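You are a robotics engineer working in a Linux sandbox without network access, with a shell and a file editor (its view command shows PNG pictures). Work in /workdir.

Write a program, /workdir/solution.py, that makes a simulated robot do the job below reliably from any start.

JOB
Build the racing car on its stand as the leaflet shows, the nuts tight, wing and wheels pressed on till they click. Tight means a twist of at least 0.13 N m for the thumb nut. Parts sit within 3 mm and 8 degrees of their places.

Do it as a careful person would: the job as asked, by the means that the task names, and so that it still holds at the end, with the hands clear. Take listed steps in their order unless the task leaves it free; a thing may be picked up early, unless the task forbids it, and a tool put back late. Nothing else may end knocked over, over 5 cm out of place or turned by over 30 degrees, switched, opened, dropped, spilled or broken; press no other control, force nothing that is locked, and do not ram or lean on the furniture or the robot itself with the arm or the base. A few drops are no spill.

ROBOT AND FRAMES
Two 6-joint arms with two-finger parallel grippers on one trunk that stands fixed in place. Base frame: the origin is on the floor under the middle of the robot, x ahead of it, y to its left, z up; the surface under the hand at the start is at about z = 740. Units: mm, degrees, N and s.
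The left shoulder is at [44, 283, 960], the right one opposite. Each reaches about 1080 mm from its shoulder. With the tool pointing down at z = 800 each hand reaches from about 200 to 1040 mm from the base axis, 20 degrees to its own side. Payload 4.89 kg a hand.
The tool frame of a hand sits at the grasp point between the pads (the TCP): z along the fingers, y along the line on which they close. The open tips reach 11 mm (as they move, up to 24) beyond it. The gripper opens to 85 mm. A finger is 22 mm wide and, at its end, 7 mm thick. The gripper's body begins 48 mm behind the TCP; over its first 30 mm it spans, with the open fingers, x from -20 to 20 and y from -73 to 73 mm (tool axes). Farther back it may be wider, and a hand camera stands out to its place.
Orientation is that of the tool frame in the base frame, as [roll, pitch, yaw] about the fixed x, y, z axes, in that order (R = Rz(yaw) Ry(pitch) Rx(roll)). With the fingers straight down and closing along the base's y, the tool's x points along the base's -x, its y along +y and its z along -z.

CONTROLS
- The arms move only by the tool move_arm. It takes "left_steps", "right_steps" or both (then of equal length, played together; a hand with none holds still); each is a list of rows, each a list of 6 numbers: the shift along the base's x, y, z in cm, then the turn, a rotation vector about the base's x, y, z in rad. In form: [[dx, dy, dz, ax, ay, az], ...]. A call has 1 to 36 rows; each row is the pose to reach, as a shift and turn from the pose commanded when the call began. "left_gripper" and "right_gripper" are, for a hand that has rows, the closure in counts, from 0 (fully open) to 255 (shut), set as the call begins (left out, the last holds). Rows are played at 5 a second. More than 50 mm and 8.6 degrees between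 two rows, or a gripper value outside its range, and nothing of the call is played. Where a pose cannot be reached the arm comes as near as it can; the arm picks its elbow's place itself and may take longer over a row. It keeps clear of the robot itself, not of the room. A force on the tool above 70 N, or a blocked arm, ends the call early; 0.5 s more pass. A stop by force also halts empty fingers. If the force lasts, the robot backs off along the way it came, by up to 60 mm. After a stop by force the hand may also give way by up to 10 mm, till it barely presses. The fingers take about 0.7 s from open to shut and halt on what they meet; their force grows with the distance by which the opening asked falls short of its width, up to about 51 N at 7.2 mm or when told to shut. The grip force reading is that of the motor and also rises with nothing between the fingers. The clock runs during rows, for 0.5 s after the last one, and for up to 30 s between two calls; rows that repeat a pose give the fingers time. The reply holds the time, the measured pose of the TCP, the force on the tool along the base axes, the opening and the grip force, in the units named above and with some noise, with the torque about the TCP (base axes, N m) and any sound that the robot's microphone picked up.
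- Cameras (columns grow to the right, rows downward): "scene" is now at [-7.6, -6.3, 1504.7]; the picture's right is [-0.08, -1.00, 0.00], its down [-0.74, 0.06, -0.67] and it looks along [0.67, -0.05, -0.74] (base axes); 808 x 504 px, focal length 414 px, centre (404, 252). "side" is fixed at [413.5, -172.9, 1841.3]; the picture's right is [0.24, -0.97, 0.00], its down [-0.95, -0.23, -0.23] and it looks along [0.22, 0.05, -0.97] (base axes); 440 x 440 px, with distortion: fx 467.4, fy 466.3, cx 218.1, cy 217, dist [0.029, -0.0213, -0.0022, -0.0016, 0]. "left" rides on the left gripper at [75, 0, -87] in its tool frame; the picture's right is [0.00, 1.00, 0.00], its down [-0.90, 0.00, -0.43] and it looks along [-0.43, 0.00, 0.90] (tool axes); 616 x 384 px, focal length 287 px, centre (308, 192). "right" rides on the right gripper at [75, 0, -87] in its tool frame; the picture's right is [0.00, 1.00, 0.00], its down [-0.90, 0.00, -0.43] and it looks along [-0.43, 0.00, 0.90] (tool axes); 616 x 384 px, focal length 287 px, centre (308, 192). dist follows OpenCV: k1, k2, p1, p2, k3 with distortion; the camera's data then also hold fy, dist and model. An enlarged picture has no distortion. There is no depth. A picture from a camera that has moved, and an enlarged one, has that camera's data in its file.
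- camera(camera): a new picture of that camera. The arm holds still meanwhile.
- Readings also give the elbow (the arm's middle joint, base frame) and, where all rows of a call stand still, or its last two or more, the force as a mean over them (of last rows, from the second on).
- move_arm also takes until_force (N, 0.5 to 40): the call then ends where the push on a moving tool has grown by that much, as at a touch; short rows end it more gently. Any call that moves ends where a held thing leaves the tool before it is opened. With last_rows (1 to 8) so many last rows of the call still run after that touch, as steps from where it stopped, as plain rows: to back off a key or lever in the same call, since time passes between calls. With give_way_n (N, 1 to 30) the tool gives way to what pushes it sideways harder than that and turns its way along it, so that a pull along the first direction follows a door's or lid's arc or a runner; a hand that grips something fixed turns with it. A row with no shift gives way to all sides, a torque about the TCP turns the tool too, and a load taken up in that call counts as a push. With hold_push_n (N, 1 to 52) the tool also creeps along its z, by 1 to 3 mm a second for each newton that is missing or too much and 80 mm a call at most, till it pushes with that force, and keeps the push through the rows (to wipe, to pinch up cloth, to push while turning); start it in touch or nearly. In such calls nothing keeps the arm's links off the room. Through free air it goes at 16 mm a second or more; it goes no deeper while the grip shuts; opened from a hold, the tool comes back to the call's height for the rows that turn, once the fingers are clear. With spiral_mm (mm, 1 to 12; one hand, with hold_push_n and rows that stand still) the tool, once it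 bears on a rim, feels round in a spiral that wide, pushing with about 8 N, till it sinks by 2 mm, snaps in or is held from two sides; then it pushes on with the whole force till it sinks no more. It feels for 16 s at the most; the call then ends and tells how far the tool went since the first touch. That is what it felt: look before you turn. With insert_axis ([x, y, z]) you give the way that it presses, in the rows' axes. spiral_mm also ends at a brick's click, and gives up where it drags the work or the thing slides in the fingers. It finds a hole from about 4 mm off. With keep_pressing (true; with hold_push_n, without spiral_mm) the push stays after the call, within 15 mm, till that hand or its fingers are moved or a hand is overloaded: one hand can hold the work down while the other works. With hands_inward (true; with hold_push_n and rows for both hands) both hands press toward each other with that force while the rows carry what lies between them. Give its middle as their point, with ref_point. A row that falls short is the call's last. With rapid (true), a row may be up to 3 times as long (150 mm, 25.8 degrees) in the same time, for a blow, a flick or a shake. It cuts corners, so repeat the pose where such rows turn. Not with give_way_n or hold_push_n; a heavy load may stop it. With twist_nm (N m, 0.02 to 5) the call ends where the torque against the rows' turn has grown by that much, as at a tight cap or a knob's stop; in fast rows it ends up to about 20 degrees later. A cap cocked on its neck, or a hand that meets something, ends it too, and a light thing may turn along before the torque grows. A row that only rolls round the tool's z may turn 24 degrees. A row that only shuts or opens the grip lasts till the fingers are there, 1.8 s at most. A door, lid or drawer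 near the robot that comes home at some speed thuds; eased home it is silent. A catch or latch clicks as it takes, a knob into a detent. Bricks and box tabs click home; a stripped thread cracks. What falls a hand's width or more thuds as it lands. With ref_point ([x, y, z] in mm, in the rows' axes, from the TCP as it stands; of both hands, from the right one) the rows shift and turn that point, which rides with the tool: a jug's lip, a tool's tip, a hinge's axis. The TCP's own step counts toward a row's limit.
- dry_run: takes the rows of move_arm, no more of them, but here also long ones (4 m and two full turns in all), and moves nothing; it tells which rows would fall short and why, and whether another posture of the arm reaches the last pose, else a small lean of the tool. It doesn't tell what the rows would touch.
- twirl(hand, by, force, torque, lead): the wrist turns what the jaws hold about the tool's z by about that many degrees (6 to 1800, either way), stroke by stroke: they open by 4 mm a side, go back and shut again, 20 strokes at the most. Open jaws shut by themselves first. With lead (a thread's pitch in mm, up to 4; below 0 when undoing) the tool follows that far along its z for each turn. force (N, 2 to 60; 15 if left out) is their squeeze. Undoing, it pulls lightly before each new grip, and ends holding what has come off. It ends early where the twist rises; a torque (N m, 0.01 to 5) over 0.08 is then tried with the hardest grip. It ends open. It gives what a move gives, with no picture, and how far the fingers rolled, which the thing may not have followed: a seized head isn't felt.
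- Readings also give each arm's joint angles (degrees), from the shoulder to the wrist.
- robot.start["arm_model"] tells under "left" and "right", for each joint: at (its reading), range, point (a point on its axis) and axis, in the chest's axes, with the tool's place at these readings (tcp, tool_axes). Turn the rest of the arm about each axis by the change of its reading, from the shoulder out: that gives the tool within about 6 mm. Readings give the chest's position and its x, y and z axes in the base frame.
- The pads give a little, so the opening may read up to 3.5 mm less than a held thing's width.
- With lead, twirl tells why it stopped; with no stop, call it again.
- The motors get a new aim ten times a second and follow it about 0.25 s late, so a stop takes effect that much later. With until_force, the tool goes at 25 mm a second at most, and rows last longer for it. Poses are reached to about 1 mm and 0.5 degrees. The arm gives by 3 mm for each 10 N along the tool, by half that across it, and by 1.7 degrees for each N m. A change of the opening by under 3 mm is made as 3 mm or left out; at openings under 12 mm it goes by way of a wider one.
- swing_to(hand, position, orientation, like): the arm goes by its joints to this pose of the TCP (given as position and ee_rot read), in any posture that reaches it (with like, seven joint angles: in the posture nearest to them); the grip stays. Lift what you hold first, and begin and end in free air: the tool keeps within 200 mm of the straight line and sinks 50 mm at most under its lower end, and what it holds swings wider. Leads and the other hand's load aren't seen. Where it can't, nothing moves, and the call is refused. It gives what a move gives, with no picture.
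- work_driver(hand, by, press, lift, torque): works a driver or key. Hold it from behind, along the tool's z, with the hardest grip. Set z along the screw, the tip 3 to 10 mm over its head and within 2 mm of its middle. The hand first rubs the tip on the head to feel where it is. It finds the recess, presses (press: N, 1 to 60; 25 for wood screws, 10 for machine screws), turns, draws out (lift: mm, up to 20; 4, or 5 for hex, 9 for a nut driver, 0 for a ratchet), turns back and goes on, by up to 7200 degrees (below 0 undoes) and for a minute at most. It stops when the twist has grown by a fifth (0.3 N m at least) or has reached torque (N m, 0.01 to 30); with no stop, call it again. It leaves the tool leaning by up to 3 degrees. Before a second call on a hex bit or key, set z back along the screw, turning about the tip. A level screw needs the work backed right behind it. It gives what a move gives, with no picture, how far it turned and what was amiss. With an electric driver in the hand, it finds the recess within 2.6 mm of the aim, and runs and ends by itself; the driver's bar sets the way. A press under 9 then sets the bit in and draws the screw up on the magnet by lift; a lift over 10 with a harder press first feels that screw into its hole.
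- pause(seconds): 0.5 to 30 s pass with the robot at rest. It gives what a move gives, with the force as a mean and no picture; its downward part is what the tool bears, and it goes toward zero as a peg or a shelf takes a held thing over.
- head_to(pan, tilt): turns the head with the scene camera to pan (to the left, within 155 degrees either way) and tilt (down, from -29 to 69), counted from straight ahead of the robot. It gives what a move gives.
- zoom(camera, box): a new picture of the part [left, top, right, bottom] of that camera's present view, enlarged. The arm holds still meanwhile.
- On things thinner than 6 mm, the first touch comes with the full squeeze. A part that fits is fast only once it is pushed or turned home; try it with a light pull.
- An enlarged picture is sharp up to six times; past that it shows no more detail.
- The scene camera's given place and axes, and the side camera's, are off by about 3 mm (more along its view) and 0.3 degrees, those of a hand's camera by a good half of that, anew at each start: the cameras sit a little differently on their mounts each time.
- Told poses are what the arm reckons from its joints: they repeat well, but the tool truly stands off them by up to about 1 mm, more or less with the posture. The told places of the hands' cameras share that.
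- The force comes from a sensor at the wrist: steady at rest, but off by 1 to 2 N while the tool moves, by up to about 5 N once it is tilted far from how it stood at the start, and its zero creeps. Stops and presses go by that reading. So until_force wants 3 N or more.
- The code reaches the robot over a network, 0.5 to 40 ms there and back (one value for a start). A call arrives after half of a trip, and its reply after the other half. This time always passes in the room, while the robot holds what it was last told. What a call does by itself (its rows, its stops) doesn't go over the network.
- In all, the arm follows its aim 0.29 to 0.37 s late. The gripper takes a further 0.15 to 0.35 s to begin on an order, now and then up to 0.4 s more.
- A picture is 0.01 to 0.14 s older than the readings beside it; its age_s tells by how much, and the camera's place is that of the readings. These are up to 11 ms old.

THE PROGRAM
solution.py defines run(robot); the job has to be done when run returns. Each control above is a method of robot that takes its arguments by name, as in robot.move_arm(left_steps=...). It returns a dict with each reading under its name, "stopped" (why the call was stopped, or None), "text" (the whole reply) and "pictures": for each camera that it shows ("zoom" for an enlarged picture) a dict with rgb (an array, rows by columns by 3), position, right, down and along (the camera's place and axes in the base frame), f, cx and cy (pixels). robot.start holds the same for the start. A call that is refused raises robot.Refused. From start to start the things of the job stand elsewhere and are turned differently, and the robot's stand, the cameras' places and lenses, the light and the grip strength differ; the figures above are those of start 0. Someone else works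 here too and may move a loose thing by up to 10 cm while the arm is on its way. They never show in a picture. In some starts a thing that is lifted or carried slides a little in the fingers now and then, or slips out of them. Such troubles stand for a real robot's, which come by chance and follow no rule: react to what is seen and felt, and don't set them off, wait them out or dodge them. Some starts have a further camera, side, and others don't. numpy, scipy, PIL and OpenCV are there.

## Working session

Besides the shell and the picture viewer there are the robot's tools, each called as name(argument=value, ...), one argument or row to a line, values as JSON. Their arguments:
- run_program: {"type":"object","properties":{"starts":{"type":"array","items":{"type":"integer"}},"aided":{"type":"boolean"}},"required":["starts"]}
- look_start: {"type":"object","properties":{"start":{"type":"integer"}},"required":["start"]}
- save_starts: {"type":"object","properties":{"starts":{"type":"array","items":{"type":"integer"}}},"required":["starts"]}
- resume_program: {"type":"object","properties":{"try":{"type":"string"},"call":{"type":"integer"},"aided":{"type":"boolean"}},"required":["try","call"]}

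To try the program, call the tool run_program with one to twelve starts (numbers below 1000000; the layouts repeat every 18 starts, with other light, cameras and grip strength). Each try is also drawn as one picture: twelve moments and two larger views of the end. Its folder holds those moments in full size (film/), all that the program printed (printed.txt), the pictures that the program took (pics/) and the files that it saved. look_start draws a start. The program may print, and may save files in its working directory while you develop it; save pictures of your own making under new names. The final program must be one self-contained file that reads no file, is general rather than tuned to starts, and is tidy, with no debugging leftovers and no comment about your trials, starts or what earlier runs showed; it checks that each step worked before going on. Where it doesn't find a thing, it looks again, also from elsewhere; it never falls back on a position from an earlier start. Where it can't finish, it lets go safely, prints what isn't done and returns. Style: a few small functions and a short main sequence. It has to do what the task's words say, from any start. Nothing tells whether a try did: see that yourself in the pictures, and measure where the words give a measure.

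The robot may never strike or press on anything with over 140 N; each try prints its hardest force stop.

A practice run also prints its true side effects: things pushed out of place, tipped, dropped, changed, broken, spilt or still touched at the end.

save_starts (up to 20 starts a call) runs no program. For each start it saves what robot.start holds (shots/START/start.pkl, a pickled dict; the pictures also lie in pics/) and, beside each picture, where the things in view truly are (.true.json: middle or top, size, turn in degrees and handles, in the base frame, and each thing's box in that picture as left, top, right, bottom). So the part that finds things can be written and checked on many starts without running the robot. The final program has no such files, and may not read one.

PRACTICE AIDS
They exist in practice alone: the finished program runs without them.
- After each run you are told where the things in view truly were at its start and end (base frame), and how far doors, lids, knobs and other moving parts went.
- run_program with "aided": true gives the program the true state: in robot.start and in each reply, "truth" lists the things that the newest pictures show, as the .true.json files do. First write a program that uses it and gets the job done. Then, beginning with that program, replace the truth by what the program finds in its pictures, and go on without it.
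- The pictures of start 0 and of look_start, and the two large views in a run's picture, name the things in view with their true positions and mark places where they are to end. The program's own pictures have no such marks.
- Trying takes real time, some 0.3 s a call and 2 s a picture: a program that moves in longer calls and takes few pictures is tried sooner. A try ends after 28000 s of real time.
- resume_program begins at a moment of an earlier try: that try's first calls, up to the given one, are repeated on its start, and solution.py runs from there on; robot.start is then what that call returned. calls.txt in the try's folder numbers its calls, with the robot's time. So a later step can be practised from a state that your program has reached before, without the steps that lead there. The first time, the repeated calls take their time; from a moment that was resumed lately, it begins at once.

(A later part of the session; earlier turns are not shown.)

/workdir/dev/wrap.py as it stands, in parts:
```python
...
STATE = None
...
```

```bash
cd /workdir/dev; cat > lg2.sh <<'E'
#!/bin/sh
# lg2.sh RUN a b: log between calls, with confirms
awk -F'[][ ]' -v a=$2 -v b=$3 '($2>=a && $2<=b)' /workdir/runs/$1*/log.txt | grep -v 'spot\|  car\|picked\|  sq\|STATE\|  feel\|bump \|twirl' | sed 's/  */ /g; s/array//g; s/\[ /[/g' | cut -c1-${W:-165}
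E
chmod +x lg2.sh; ./lg2.sh 046_start26 86 900
```

```text
[86 135s] plan thumb nut aside ('left', 15, 15, ([-0.3, 0. , 6. ]), ([417., 70., 740., 150.])) 3.2s
[87 135s] plan bumper aside ('right', 0, 0, ([0. , -36.5, 4. ]), ([417., 30., 740., 0.])) 0.6s
[87 135s] plan controller seat ('left', 0, 0, ([0., 0., 7.]), ([645., 85., 783., -0.])) 0.4s
[90 144s] last look controller True 0.62 [0.1 0.1] true-est [-0.6 0.2 -0.4] yaw -126.0 tilt 0
[97 160s] DROPPED controller true-est [52.1 141.5 -99.2] yaw -126.0 tilt 0
[97 160s] TROUBLE Setback: dropped on purpose. ['fit', 'insert']
[103 167s] askew 0.15 [664.4 61.5 757.4 -125.9 126. -24.6] 8s
[103 167s] confirm controller 0 False 0.15 v2 [639.9 95.5 740. 144.1] moved [0. 0.] true-est [13.1 1.5 50.6] yaw -81.0 tilt 0
[120 202s] askew 0.75 [653.2 97. 791.3 0.6 -1.1 -171.3] 8s
[120 202s] confirm controller 1 True 0.72 v3 [653.2 97. 791.3 -171.3] moved [7.6 171.3] true-est [-0.1 -0.2 -0.6] yaw -81.0 tilt 0
[120 202s] plan controller seat ('left', 1, 0, ([0., 0., 7.]), ([645., 85., 783., -0.])) 0.1s
[123 215s] last look controller True 0.73 [0.3 0.1] true-est [-0. -0.4 -0.6] yaw -81.0 tilt 0
[131 226s] hold 0.56 [-0.33 0.09 0.96 -0.23 -1.54 0.07]
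[133 231s] left 0.93 [-0.03 -0.07 0. ]
[138 235s] SEAT controller True 3 0.75 [-0.2 -0. -0.7 -0.3 1.7 -0.3] true-est [0.1 -0.4 0.5] yaw -90.0 tilt 0
[138 235s] plan receiver seat None 1.5s
[140 241s] plan receiver aside ('left', 0, 0, ([0. , 0. , 3.5]), ([417., 70., 740., 0.])) 0.2s
[143 246s] last look receiver True 0.67 [0.2 0. ] true-est [-0. 0.3 -0.2] yaw -89.0 tilt 0
[150 259s] hold 0.75 [-0.27 -0.03 0.06 0.03 -0.67 -0.03]
[160 274s] confirm receiver 0 True 0.68 v2 [416.8 71.2 740. -0.5] moved [1.3 0.5] true-est [0.2 -0.2 -0.2] yaw -90.0 tilt 0
[160 274s] plan receiver seat ('left', 0, 0, ([0., 0., 9.]), ([605., 85., 783., -0.])) 0.1s
[163 278s] last look receiver True 0.76 [0.4 0.8] true-est [0.4 0.2 -0.2] yaw -90.0 tilt 0
[170 294s] DROPPED receiver true-est [-187.9 -14.6 -61.9] yaw -90.0 tilt 0
[170 294s] TROUBLE Setback: dropped on purpose. ['fit', 'insert']
[176 301s] askew 0.15 [584.4 77.5 772.6 46.4 6.4 -30.8] 8s
[176 301s] confirm receiver 0 False 0.15 v2 [604.9 85.6 740. 0.4] moved [0. 0.] true-est [0.1 0.4 43.8] yaw -90.0 tilt 0
[193 345s] askew 0.77 [604.7 85.2 784.3 -1.1 -0.2 -0. ] 8s
[193 345s] confirm receiver 1 True 0.74 v3 [604.7 85.2 784.3 -0. ] moved [9.2 1.1] true-est [0.3 0.6 -0.5] yaw -90.0 tilt 0
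[193 345s] plan receiver seat ('left', 1, 0, ([0., 0., 9.]), ([605., 85., 783., -0.])) 0.1s
[196 359s] last look receiver True 0.64 [0.2 0. ] true-est [0.3 0.4 -0.5] yaw -90.0 tilt 0
[204 370s] hold 0.60 [0.23 -0.08 0.54 -0.12 0.8 0.15]
[206 374s] left 1.07 [0.03 0.24 0. ]
[211 379s] SEAT receiver True 3 0.74 [-0.9 0.1 1.8 -0.2 1.7 -0.2] true-est [0.2 -0.5 0.6] yaw -90.0 tilt 0
[211 379s] plan servo seat ('left', 0, 0, ([0., 0., 10.]), ([561., 86., 783., -0.])) 0.3s
[214 383s] last look servo True 0.73 [0.3 0.3] true-est [0.6 -0.3 0.4] yaw -82.0 tilt 0
[221 398s] DROPPED servo true-est [-163. 36.4 -87. ] yaw -82.0 tilt 0
[221 398s] TROUBLE Setback: dropped on purpose. ['fit', 'insert']
[230 414s] askew 0.43 [552.6 35.3 761.7 40.9 161.1 66.3] 9s
[230 414s] confirm servo 0 False 0.43 v3 [556. 87.1 740. 8.3] moved [0. 0.] true-est [-5. -46.6 -4.6] yaw -138.0 tilt 81
[244 459s] askew 0.55 [557.8 53.6 749.8 80.6 -16.6 -24.9] 9s
[244 459s] confirm servo 90 False 0.55 v3 [550.1 28.4 747.9 -21.8] moved [0. 0.] true-est [-5.5 -5. 4.1] yaw -138.0 tilt 81
[256 501s] askew 0.49 [545.6 29.2 754.2 -95.1 25.5 -17.6] 9s
[256 501s] confirm servo 0 False 0.49 v3 [566. 66. 783.4 0. ] moved [0. 0.] true-est [-15. -26. -48.] yaw -138.0 tilt 81
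[268 530s] askew 0.44 [553.3 32.3 769.4 -39.7 -157.9 -62.5] 9s
[268 530s] confirm servo 0 False 0.41 v3 [575. 54. 783.4 0. ] moved [0. 0.] true-est [-24. -14. -48.] yaw -138.0 tilt 81
[282 574s] askew 0.55 [557.7 53.6 749.8 80.6 -16.6 -24.9] 9s
[282 574s] confirm servo 90 False 0.55 v3 [550. 28.4 747.9 -22. ] moved [0. 0.] true-est [-5.5 -5. 4.1] yaw -138.0 tilt 81
[314 664s] TROUBLE Setback: the servo cannot be found. ['fit', 'fetch', 'search']
[328 697s] askew 0.56 [557.7 53.6 749.3 80.8 -16.5 -25.1] 10s
[328 697s] confirm servo 90 False 0.56 v3 [550.2 28.3 747.9 -21.4] moved [0. 0.] true-est [-5.5 -4.9 4.1] yaw -138.0 tilt 81
[340 742s] askew 0.36 [546.7 32.2 752.8 -83. 19.6 -29.1] 10s
[340 742s] confirm servo 0 False 0.42 v3 [566. 66. 783.4 0. ] moved [0. 0.] true-est [-15. -26. -48.] yaw -138.0 tilt 81
[352 773s] askew 0.44 [553.2 32.2 769.6 -39.5 -157.6 -62.7] 11s
[352 773s] confirm servo 0 False 0.41 v3 [575. 54. 783.4 0. ] moved [0. 0.] true-est [-24. -14. -48.] yaw -138.0 tilt 81
[366 821s] askew 0.49 [545.7 29.2 753.7 -95.2 26.8 -16. ] 10s
[366 821s] confirm servo 90 False 0.49 v3 [550.1 28.4 747.9 -21.9] moved [0. 0.] true-est [-5.5 -5. 4.1] yaw -138.0 tilt 81
[398 913s] TROUBLE Setback: the servo cannot be found. ['fit', 'fetch', 'search']
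[412 946s] askew 0.42 [560.7 53.1 756.4 88.2 -30.3 -18.8] 10s
[412 946s] confirm servo 90 False 0.42 v3 [550.1 28.4 747.9 -21.6] moved [0. 0.] true-est [-5.5 -5. 4.1] yaw -138.0 tilt 81
[424 991s] askew 0.49 [545.4 29.4 753.8 -95.1 25.3 -17.9] 10s
[424 991s] confirm servo 0 False 0.49 v3 [566. 66. 783.4 0. ] moved [0. 0.] true-est [-15. -26. -48.] yaw -138.0 tilt 81
[436 1021s] askew 0.44 [552.9 32.6 768.6 -39.3 -157.8 -62.7] 10s
[436 1021s] confirm servo 0 False 0.44 v3 [575. 54. 783.4 0. ] moved [0. 0.] true-est [-24. -14. -48.] yaw -138.0 tilt 81
[450 1068s] askew 0.45 [559.6 52.1 754.8 88.2 -22.3 -25.9] 10s
[450 1068s] confirm servo 90 False 0.45 v3 [549.7 28.7 747.9 -23.9] moved [0. 0.] true-est [-5.7 -5.2 4.1] yaw -138.0 tilt 81
[482 1161s] TROUBLE Setback: the servo cannot be found. ['fit', 'fetch', 'search']
[496 1194s] askew 0.45 [560.3 52.8 755. 84.6 -31.1 -19. ] 9s
[496 1194s] confirm servo 90 False 0.45 v3 [550.1 28.3 747.9 -21.6] moved [0. 0.] true-est [-5.5 -4.9 4.1] yaw -138.0 tilt 81
[508 1238s] askew 0.37 [545.1 32. 749.4 -73.9 -3.1 -54. ] 10s
[508 1238s] confirm servo 0 False 0.37 v3 [569. 66. 783.4 0. ] moved [0. 0.] true-est [-18. -26. -48.] yaw -138.0 tilt 81
[520 1268s] askew 0.44 [552. 34.5 765.5 -42.1 -159.1 -63.7] 9s
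[520 1268s] confirm servo 0 False 0.44 v3 [575. 54. 783.4 0. ] moved [0. 0.] true-est [-24. -14. -48.] yaw -138.0 tilt 81
[534 1313s] askew 0.43 [559.8 45.7 761.5 -37.6 -141.1 5.1] 9s
[534 1313s] confirm servo 90 False 0.43 v3 [550. 28.5 747.9 -22.2] moved [0. 0.] true-est [-5.6 -5. 4.1] yaw -138.0 tilt 81
[566 1405s] TROUBLE Setback: the servo cannot be found. ['fit', 'fetch', 'search']
[566 1405s] GIVEN UP servo
[566 1405s] plan motor seat ('left', 0, 0, ([0. , 0. , 15.5]), ([687., 110., 785., -0.])) 0.8s
[569 1410s] last look motor True 0.78 [0.5 0.2] true-est [-0.1 0.2 -0. ] yaw -169.0 tilt 0
[576 1427s] DROPPED motor true-est [-117.9 -114.9 -98.8] yaw -169.0 tilt 0
[576 1427s] TROUBLE Setback: dropped on purpose. ['fit', 'insert']
[586 1445s] askew 0.27 [719.7 73.4 722.8 136.3 -33. -65.2] 8s
[586 1445s] confirm motor 0 False 0.27 v3 [681.9 100.9 740. 101. ] moved [0. 0.] true-est [3.1 -1.9 52. ] yaw -101.0 tilt 69
[600 1481s] askew 0.55 [557.7 53.2 749.2 80.3 -16.6 -24.9] 10s
[600 1481s] confirm servo 0 False 0.55 v3 [556.8 42.7 740. 154.9] moved [0. 0.] true-est [-11.5 -1.5 -4.6] yaw -138.0 tilt 81
[613 1530s] askew 0.78 [683.2 93.4 793.4 -26.8 1.8 -9.9] 8s
[613 1530s] confirm motor 27 True 0.75 v3 [683.2 93.4 793.4 -10. ] moved [10.3 28.6] true-est [0.9 -0.2 0. ] yaw -101.0 tilt 69
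[613 1530s] plan motor seat None 3.5s
[615 1546s] plan motor aside ('left', 3, 30, ([-0. , -8.8, 14.3]), ([417., 110., 740., 180.])) 1.1s
[618 1552s] last look motor True 0.82 [0.2 0.4] true-est [0.7 -0.1 0. ] yaw -101.0 tilt 69
[625 1568s] hold 0.67 [0.03 0.03 0.28 -0.04 -0.41 0.06]
[635 1585s] confirm motor 0 True 0.74 v2 [418.2 109.4 740.1 -179.7] moved [1.4 0.3] true-est [-0.2 -0.4 -0.1] yaw 90.0 tilt 60
[635 1585s] plan motor seat ('left', 0, 0, ([0. , 0. , 15.5]), ([687., 110., 785., -0.])) 0.2s
[638 1591s] last look motor True 0.85 [0.3 0.1] true-est [-0.4 -0.5 -0.1] yaw 90.0 tilt 60
[646 1603s] hold 0.69 [-0.23 -0. 0.48 0.08 0.02 -0.09]
[651 1612s] left -0.73 [-0.2 0.67 0. ]
[662 1624s] SEAT motor True 9 0.72 [-0.7 0.2 -1.3 0.1 0.9 0.2] true-est [0. 0.3 -1.5] yaw 90.0 tilt 60
[662 1624s] plan battery seat ('left', 0, 0, ([0., 0., 9.]), ([604., 134., 783., 0.])) 0.5s
[665 1631s] last look battery True 0.83 [0.7 0.1] true-est [-0.1 -0.5 0.1] yaw -8.0 tilt 0
[672 1647s] DROPPED battery true-est [128.4 203.7 -106.1] yaw -8.0 tilt 0
[672 1647s] TROUBLE Setback: dropped on purpose. ['fit', 'insert']
[678 1655s] askew 0.26 [618.4 147.7 784.2 -1.2 174.8 -5.7] 8s
[678 1655s] confirm battery 0 False 0.26 v2 [602.6 138.3 740. 82.1] moved [0. 0.] true-est [1.4 -9.3 47.1] yaw -91.0 tilt 14
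[692 1692s] askew 0.57 [557.4 53.2 749.2 80.2 -15.7 -25.4] 9s
[692 1692s] confirm servo 0 False 0.57 v3 [557. 42.7 740. 156.1] moved [0. 0.] true-est [-11.7 -1.5 -4.6] yaw -138.0 tilt 81
[702 1721s] askew 0.46 [585.5 572.3 799. 49.3 -97.1 -7.4] 8s
[702 1721s] confirm battery 0 False 0.43 v3 [584. 561. 740. 3.4] moved [0. 0.] true-est [20. -432. 47.1] yaw -91.0 tilt 14
[711 1759s] askew 0.46 [501.1 577.5 808.4 55.3 93. 8.6] 8s
[711 1759s] confirm battery 180 False 0.43 v3 [523.4 568.5 761.9 45.4] moved [0. 0.] true-est [80.6 -439.5 47. ] yaw -91.0 tilt 14
[720 1793s] askew 0.50 [680.6 516.2 755.3 155. 33.9 -84.8] 8s
[720 1793s] confirm battery 90 False 0.50 v3 [642.6 533.9 787.8 124.5] moved [0. 0.] true-est [-47.3 -411.6 10.2] yaw -91.0 tilt 14
[729 1826s] askew 0.50 [663.8 519.2 731.3 -113.2 96.8 -1.7] 8s
[729 1826s] confirm battery 180 False 0.50 v3 [615.1 511.9 761.9 38.1] moved [0. 0.] true-est [-11.1 -382.9 47.1] yaw -91.0 tilt 14
[738 1846s] askew 0.80 [603.2 126.1 787.6 -14.2 -0.3 -1.5] 8s
[738 1846s] confirm battery 14 True 0.77 v2 [603.2 126.1 787.6 -1.4] moved [25.4 14.3] true-est [0.8 0.2 -0.2] yaw -91.0 tilt 14
[738 1846s] plan battery seat ('left', 14, 0, ([0. , 0. , 11.5]), ([604., 134., 783., 0.])) 0.3s
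[741 1861s] last look battery True 0.79 [0.3 0.1] true-est [0.7 0. -0.2] yaw -91.0 tilt 14
[749 1873s] hold 0.79 [-0.27 -0.02 0.17 -0.12 0.01 -0.04]
[754 1880s] left 0.21 [-0.47 -0.39 0. ]
[759 1885s] SEAT battery True 3 0.86 [-0.6 -0.4 0.3 0.3 0.6 0.1] true-est [0.4 -0.3 -0.3] yaw -90.0 tilt 0
[759 1885s] plan strap seat ('left', 0, 0, ([0. , 0. , 5.5]), ([604., 134., 805., -180.])) 0.5s
[762 1890s] last look strap True 0.81 [1.1 0. ] true-est [0.4 0.5 -0.2] yaw 12.0 tilt 0
[769 1906s] DROPPED strap true-est [230.7 282. -127.4] yaw 12.0 tilt 0
[769 1906s] TROUBLE Setback: dropped on purpose. ['fit', 'insert']
[775 1914s] askew 0.28 [611.7 142.4 729.8 -15.4 -152.1 -5.2] 3s
[775 1914s] confirm strap 0 False 0.28 v2 [592.3 124. 740. 102.4] moved [0. 0.] true-est [-3.3 -1. 66.8] yaw 91.0 tilt 1
[789 1943s] askew 0.55 [557.5 53.1 749.1 79.8 -16.5 -24.7] 9s
[789 1943s] confirm servo 0 False 0.55 v3 [557. 42.6 740. 156. ] moved [0. 0.] true-est [-11.7 -1.4 -4.6] yaw -138.0 tilt 81
[802 1985s] askew 0.58 [589.9 122.6 804.6 -0.6 -37.3 -174.2] 4s
[802 1985s] confirm strap 0 False 0.58 v3 [596. 114. 792.8 0. ] moved [0. 0.] true-est [-7. 9. 14.] yaw 91.0 tilt 1
[808 1999s] askew 0.28 [544.4 128.6 812.2 60.2 26.7 -119.5] 3s
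[808 1999s] confirm strap 0 False 0.25 v2 [548. 117. 792.8 0. ] moved [0. 0.] true-est [41. 6. 14.] yaw 91.0 tilt 1
[814 2012s] askew 0.36 [614.3 123.1 814.2 22.7 -127.3 -25.7] 4s
[814 2012s] confirm strap 0 False 0.36 v2 [626. 117. 792.8 0. ] moved [0. 0.] true-est [-37. 6. 14.] yaw 91.0 tilt 1
[820 2024s] askew 0.51 [620.9 125.9 804.1 24.8 29.8 2.2] 4s
[820 2024s] confirm strap 0 False 0.51 v2 [656. 120. 792.8 0. ] moved [0. 0.] true-est [-67. 3. 14.] yaw 91.0 tilt 1
[826 2037s] askew 0.44 [554.6 117.9 817.4 -0.8 -137.1 -115.3] 4s
[826 2037s] confirm strap 0 False 0.41 v2 [518. 117. 792.8 0. ] moved [0. 0.] true-est [71. 6. 14.] yaw 91.0 tilt 1
[838 2063s] askew 0.48 [550.8 122.7 807.5 -8.2 -9. -0.4] 4s
[838 2063s] confirm strap 0 False 0.45 v3 [551. 123. 792.8 0. ] moved [0. 0.] true-est [38. 0. 14.] yaw 91.0 tilt 1
[847 2089s] askew 0.48 [619.3 131.6 815.6 2. -130. 123.5] 4s
[847 2089s] confirm strap 0 False 0.45 v3 [641. 123. 792.8 0. ] moved [0. 0.] true-est [-52. 0. 14.] yaw 91.0 tilt 1
[853 2101s] askew 0.79 [588.9 123.5 807.4 0.9 1.6 0.5] 4s
[853 2101s] confirm strap 2 True 0.76 v2 [588.9 123.5 807.4 0.5] moved [26.5 1.9] true-est [-0.1 -0.4 -0.6] yaw 91.0 tilt 1
[853 2101s] plan strap seat ('left', 2, 0, ([0. , 0. , 5.5]), ([604., 134., 805., 0.])) 0.1s
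[856 2110s] last look strap True 0.79 [0.4 0. ] true-est [-0.3 -0.2 -0.6] yaw 91.0 tilt 1
[864 2120s] hold 0.72 [0.23 -0.12 0.28 0.26 -0.51 0.09]
[866 2125s] left 0.57 [0.54 -0.04 0. ]
[871 2130s] SEAT strap True 3 0.77 [0.9 0.3 -0.7 0.8 -0.6 0.3] true-est [0.3 -0.3 -0.5] yaw 91.0 tilt 0
[871 2130s] plan thumb nut seat None 2.3s
[871 2130s] plan thumb nut seat ('right', 0, 0, ([0. , 0. , 3.5]), ([545., 134., 809., 45.])) 1.2s
[875 2142s] last look thumb nut True 0.65 [0.3 0.1] true-est [0.2 -0.3 -0.5] yaw 109.0 tilt 0
[882 2157s] DROPPED thumb nut true-est [-26. -105.5 -88.2] yaw 108.0 tilt 8
[882 2157s] TROUBLE Setback: dropped on purpose. ['fit', 'insert']
[886 2166s] TROUBLE Setback: the left arm finds no free way. ['fit', 'fetch', 'search', 'inspect', 'confirm', 'look_at', 'travel', 'route']
[889 2169s] TROUBLE Setback: the left arm finds no free way. ['fit', 'fetch', 'search', 'inspect', 'confirm', 'look_at', 'travel', 'route']
[892 2173s] TROUBLE Setback: the left arm finds no free way. ['fit', 'fetch', 'search', 'inspect', 'confirm', 'look_at', 'travel', 'route']
[895 2176s] TROUBLE Setback: the left arm finds no free way. ['fit', 'fetch', 'search', 'inspect', 'confirm', 'look_at', 'travel', 'route']
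[895 2176s] GIVEN UP thumb nut
[895 2176s] TROUBLE Stopped because x. Not done: thumb nut, thumb nut, aerial, wing, bumper, wheel, wheel, wheel, wheel. ['persist']
[896 2181s] END real 2386 cpu 770
```

```bash
cd /workdir/dev; W=150 ./lg2.sh 046_start33 86 1200 | grep -v 'hold \|  left\|last look.*True' | awk 'NR<75 || /DROP|TROUBLE|SEAT|True|plan/' | head -110
```

```text
[98 170s] plan chassis aside ('right', 0, 0, ([-12. , -3.5, 44.5]), ([378., -40., 700., 90.])) 0.6s
[123 212s] confirm chassis 0 True 0.56 v2 [378.6 -39. 700. 89.9] moved [0.9 0.1] true-est [-0.6 -0.6 1. ] yaw 0.0 tilt 0
[126 216s] confirm receiver 0 True 0.75 v1 [720.1 -9. 740. -83.6] moved [1.9 0.3] true-est [-1.1 -1. -0.2] yaw -174.0 tilt 0
[128 220s] plan wing aside ('right', 0, 0, ([0. , 0. , 6.5]), ([418., -280., 740., 45.])) 0.7s
[148 254s] confirm wing 0 True 0.64 v2 [418.8 -280.3 740. 44.9] moved [0.7 0.1] true-est [-0.1 1. -0.1] yaw -45.0 tilt 0
[150 258s] plan controller aside ('left', 0, 0, ([0. , 0. , 9.5]), ([558., -160., 740., -135.])) 0.5s
[174 301s] confirm controller 0 True 0.61 v3 [557.8 -160. 740. 46.1] moved [0.5 178.9] true-est [0.2 -0. -0.4] yaw 135.0 tilt 0
[176 307s] plan bumper aside ('left', 0, 0, ([0., 0., 4.]), ([358., 140., 740., -90.])) 0.6s
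[196 340s] confirm bumper 0 True 0.72 v2 [357.2 139.1 740. -89.9] moved [1.5 0.1] true-est [-0.2 0.9 -0.2] yaw -180.0 tilt 0
[198 344s] plan receiver aside ('right', 0, 0, ([0. , 0. , 3.5]), ([538., 80., 740., 0.])) 0.3s
[221 384s] confirm receiver 0 True 0.64 v3 [537.8 79.3 740. -0.3] moved [1. 0.3] true-est [0.2 0.7 -0.2] yaw -90.0 tilt 0
[221 384s] plan chassis seat ('right', 0, 0, ([-12. , -3.5, 44.5]), ([618., -40., 741., -0.])) 0.0s
[237 414s] left 2.63 [-0.22 -0.47 0. ]
[246 423s] left -0.04 [-0.33 -0.01 0. ]
[250 428s] plan controller seat ('right', 0, 0, ([0., 0., 7.]), ([646., -65., 784., -0.])) 0.1s
[260 447s] DROPPED controller true-est [-100.2 -96.6 -96.1] yaw 135.0 tilt 0
[260 447s] TROUBLE Setback: dropped on purpose. ['fit', 'insert']
[269 462s] askew 0.50 [627.9 -85.5 747.4 -28.4 8.4 32.1] 7s
[269 462s] confirm controller 0 False 0.50 v3 [658.2 -63.4 740. 44.6] moved [0. 0.] 
[280 485s] confirm controller 180 True 0.60 v2 [713.4 -218.5 762.8 -1.2] moved [2.4 178.5] 
[280 485s] plan controller seat None 0.1s
[282 490s] plan controller aside ('right', 30, 60, ([0. , 1.8, 16. ]), ([418., -40., 753., 180.])) 3.3s
[305 537s] askew 0.59 [418.3 -39.7 754.2 0. 127.7 -126.6] 7s
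[305 537s] confirm controller 90 True 0.56 v3 [418.2 -39.8 752.9 180. ] moved [0.1 0. ] true-est [-0.2 0.1 0.1] yaw -49.0 tilt 90
[305 537s] plan controller seat ('right', 60, 30, ([0. , 0.8, 14.3]), ([646., -65., 784., 180.])) 0.6s
[321 574s] left 0.4 [0.23 0.05 0. ]
[326 578s] SEAT controller True 3 0.75 [-0.5 1.1 0.6 0.5 0.8 -0.7] true-est [0.1 -0.6 0. ] yaw 90.0 tilt 0
[326 578s] plan receiver seat ('left', 0, 0, ([7., 0., 9.]), ([606., -65., 784., -0.])) 0.2s
[337 603s] DROPPED receiver true-est [-67.4 145.6 -62.8] yaw -90.0 tilt 0
[337 603s] TROUBLE Setback: dropped on purpose. ['fit', 'insert']
[343 610s] askew 0.27 [600.8 -98.5 774.1 -6.1 -150.6 -94.6] 7s
[343 610s] confirm receiver 0 False 0.27 v2 [605.4 -65.6 740. -0.5] moved [0. 0.] true-est [0.6 1.6 43.8] yaw -90.0 tilt 0
[360 649s] askew 0.65 [606.3 -64.4 784.6 0.5 -0.7 -0.3] 8s
[360 649s] confirm receiver 1 True 0.62 v3 [606.3 -64.4 784.6 -0.3] moved [7.9 0.9] true-est [-0.2 0.4 -0.9] yaw -90.0 tilt 0
[360 649s] plan receiver seat ('right', 1, 0, ([0., 0., 9.]), ([606., -65., 784., -0.])) 0.1s
[376 684s] left 0.84 [-0.02 -0.46 0. ]
[381 688s] SEAT receiver True 3 0.76 [-1. -0.4 1.9 0. 1.5 -0.1] true-est [-0.1 -0. 0.4] yaw -91.0 tilt 0
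[381 688s] plan servo seat ('right', 0, 0, ([0., 0., 10.]), ([562., -65., 783., -0.])) 0.3s
[391 710s] DROPPED servo true-est [34.1 -179. -89.8] yaw 151.0 tilt 0
[391 710s] TROUBLE Setback: dropped on purpose. ['fit', 'insert']
[397 721s] askew 0.15 [584.6 -60.2 738.2 20.5 -52.3 -46.4] 9s
[397 721s] confirm servo 0 False 0.15 v2 [547.5 -56.6 740. -118.5] moved [0. 0.] true-est [37.1 37. 38.4] yaw 89.0 tilt 85
[411 747s] askew 0.66 [570.2 -12.2 794.8 -60.9 79.9 -99.7] 9s
[411 747s] confirm servo 84 True 0.63 v2 [570.2 -12.2 794.8 -117.5] moved [14.1 141.5] true-est [-0.4 -0. -0.9] yaw 89.0 tilt 85
[411 747s] plan servo seat None 0.0s
[414 761s] plan servo aside None 0.5s
[414 761s] TROUBLE Setback: the servo cannot be got at. ['fit', 'fetch']
[414 761s] plan servo seat None 0.1s
[416 761s] plan servo aside None 0.5s
[416 761s] TROUBLE Setback: the servo cannot be got at. ['fit', 'fetch']
[416 761s] plan servo seat None 0.0s
[418 761s] plan servo aside None 0.5s
[418 761s] TROUBLE Setback: the servo cannot be got at. ['fit', 'fetch']
[418 761s] plan servo seat None 0.0s
[420 761s] plan servo aside None 0.5s
[420 761s] TROUBLE Setback: the servo cannot be got at. ['fit', 'fetch']
[420 761s] GIVEN UP servo
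[420 761s] plan motor seat ('right', 0, 0, ([0. , 0. , 15.5]), ([688., -41., 785., -0.])) 0.8s
[430 784s] DROPPED motor true-est [-211.6 -141.8 -113.7] yaw -53.0 tilt 0
[430 784s] TROUBLE Setback: dropped on purpose. ['fit', 'insert']
[436 793s] askew 0.24 [699. -82.2 747.6 -15.1 -157.6 50.7] 9s
[436 793s] confirm motor 0 False 0.24 v2 [674.6 -52.2 740. 37.5] moved [0. 0.] true-est [-1.6 1.2 56. ] yaw -89.0 tilt 1
[453 832s] askew 0.76 [680. -50.4 799.1 -0.2 -30.3 1. ] 8s
[453 832s] confirm motor 30 True 0.73 v3 [680. -50.4 799.1 1.1] moved [14.2 30.3] true-est [-0.4 -0.6 -1.4] yaw -89.0 tilt 1
[453 832s] plan motor seat ('right', 0, 30, ([0.8, 0. , 22.8]), ([688., -41., 785., 180.])) 3.0s
[468 877s] left -1.02 [-0.35 -0.19 0. ]
[473 881s] SEAT motor True 3 0.82 [0.5 -0.5 -1.1 -0.2 -0.1 0.1] true-est [0.2 0.4 -1.8] yaw 90.0 tilt 30
[473 881s] plan battery seat ('left', 0, 0, ([0., 0., 9.]), ([604., -16., 783., -0.])) 0.4s
[484 910s] DROPPED battery true-est [305.2 244.6 -105.8] yaw 74.0 tilt 0
[484 910s] TROUBLE Setback: dropped on purpose. ['fit', 'insert']
[490 918s] askew 0.31 [614.2 -15.1 765.6 -148.5 -12.8 -14.6] 8s
[490 918s] confirm battery 0 False 0.31 v2 [596.8 -10.6 740. 164.3] moved [0. 0.] true-est [90.2 121.6 0. ] yaw 58.0 tilt 0
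[501 951s] askew 0.13 [252.5 -362.2 838.2 -106. -106.3 35.3] 8s
[501 951s] confirm battery 90 False 0.10 v2 [246.7 -387.6 787.8 -142.2] moved [0. 0.] true-est [433.9 507.4 -36.8] yaw 58.0 tilt 0
[658 1404s] TROUBLE Setback: the battery cannot be found. ['fit', 'fetch', 'search']
[819 1865s] TROUBLE Setback: the battery cannot be found. ['fit', 'fetch', 'search']
[988 2335s] TROUBLE Setback: the battery cannot be found. ['fit', 'fetch', 'search']
[1157 2811s] confirm battery 142 True 0.55 v3 [593.2 446.7 785. 21.4] moved [48. 124.6] true-est [99.8 -338.6 -25.3] yaw 58.0 tilt 0
[1157 2811s] plan battery seat None 0.1s
[1159 2825s] plan battery aside ('right', 63, 60, ([-19., 0., 15.]), ([418., -40., 768., 90.])) 4.3s
[1162 2836s] TROUBLE Setback: the battery is no longer where it was. ['fit', 'fetch', '<genexpr>', 'set_aside', 'pick']
[1162 2836s] TROUBLE Stopped because x. Not done: battery, strap, thumb nut, thumb nut, aerial, wing, bumper, wheel, wheel, wheel, wheel. ['persist']
```

```bash
cd /workdir; wc -l src/*; ls dev runs | head -150
```

```text
  176 src/a_geometry.py
  109 src/b_models.py
  305 src/c_vision.py
  169 src/d_motion.py
  123 src/e_parts.py
  229 src/f_bench.py
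  220 src/g_finding.py
  374 src/h_steps.py
 1705 total
dev:
ba.py
build.py
cal.pkl
cal2.pkl
calls.py
dimfit.py
e1.py
e2.py
fit_chassis.py
fit_parts.py
hold_045_start36.pkl
hold_045_start43.pkl
hold_045_start50.pkl
hold_045_start53.pkl
jumps.py
lg.sh
lg2.sh
lib.py
mont.py
pic.py
rec.pkl
replay.py
slips.py
snap.py
sub.py
t1.py
t2.py
t3.py
t4.py
t5.py
t6.py
t7.py
t8.py
t9.py
t_cal.py
t_chassis.py
t_det.py
t_det2.py
t_fing.py
t_flip.py
t_hold.py
t_hold2.py
t_lay.py
t_plan.py
t_rec.py
t_show.py
tr.py
wrap.py
x1.py
x2.py
x3.py
x4.py
x5.py
x6.py
xc.py
xdrop.py
xlib.py

runs:
002_start0
003_start11
004_start11
005_start11
006_start11
007_start11
008_start11
009_start0
009_start1
010_start2
010_start3
010_start4
010_start5
010_start6
010_start7
010_start8
010_start9
011_start10
011_start11
011_start12
011_start13
011_start14
011_start15
011_start16
011_start17
012_start3
013_start3
014_start3
014_start9
015_start3
015_start9
016_start3
016_start9
017_start9
018_start9
019_start9
020_start9
021_start9
022_start9
023_start9
024_start9
025_start18
025_start21
025_start25
025_start31
026_start9
027_start9
028_start9
029_start9
030_start9
031_start9
032_start9
033_start9
034_start9
035_start9
036_start9
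037_start9
038_start9
039_start9
040_start9
041_start9
042_start9
043_start9
044_start9
045_start36
045_start43
045_start50
045_start53
046_start26
046_start33
```

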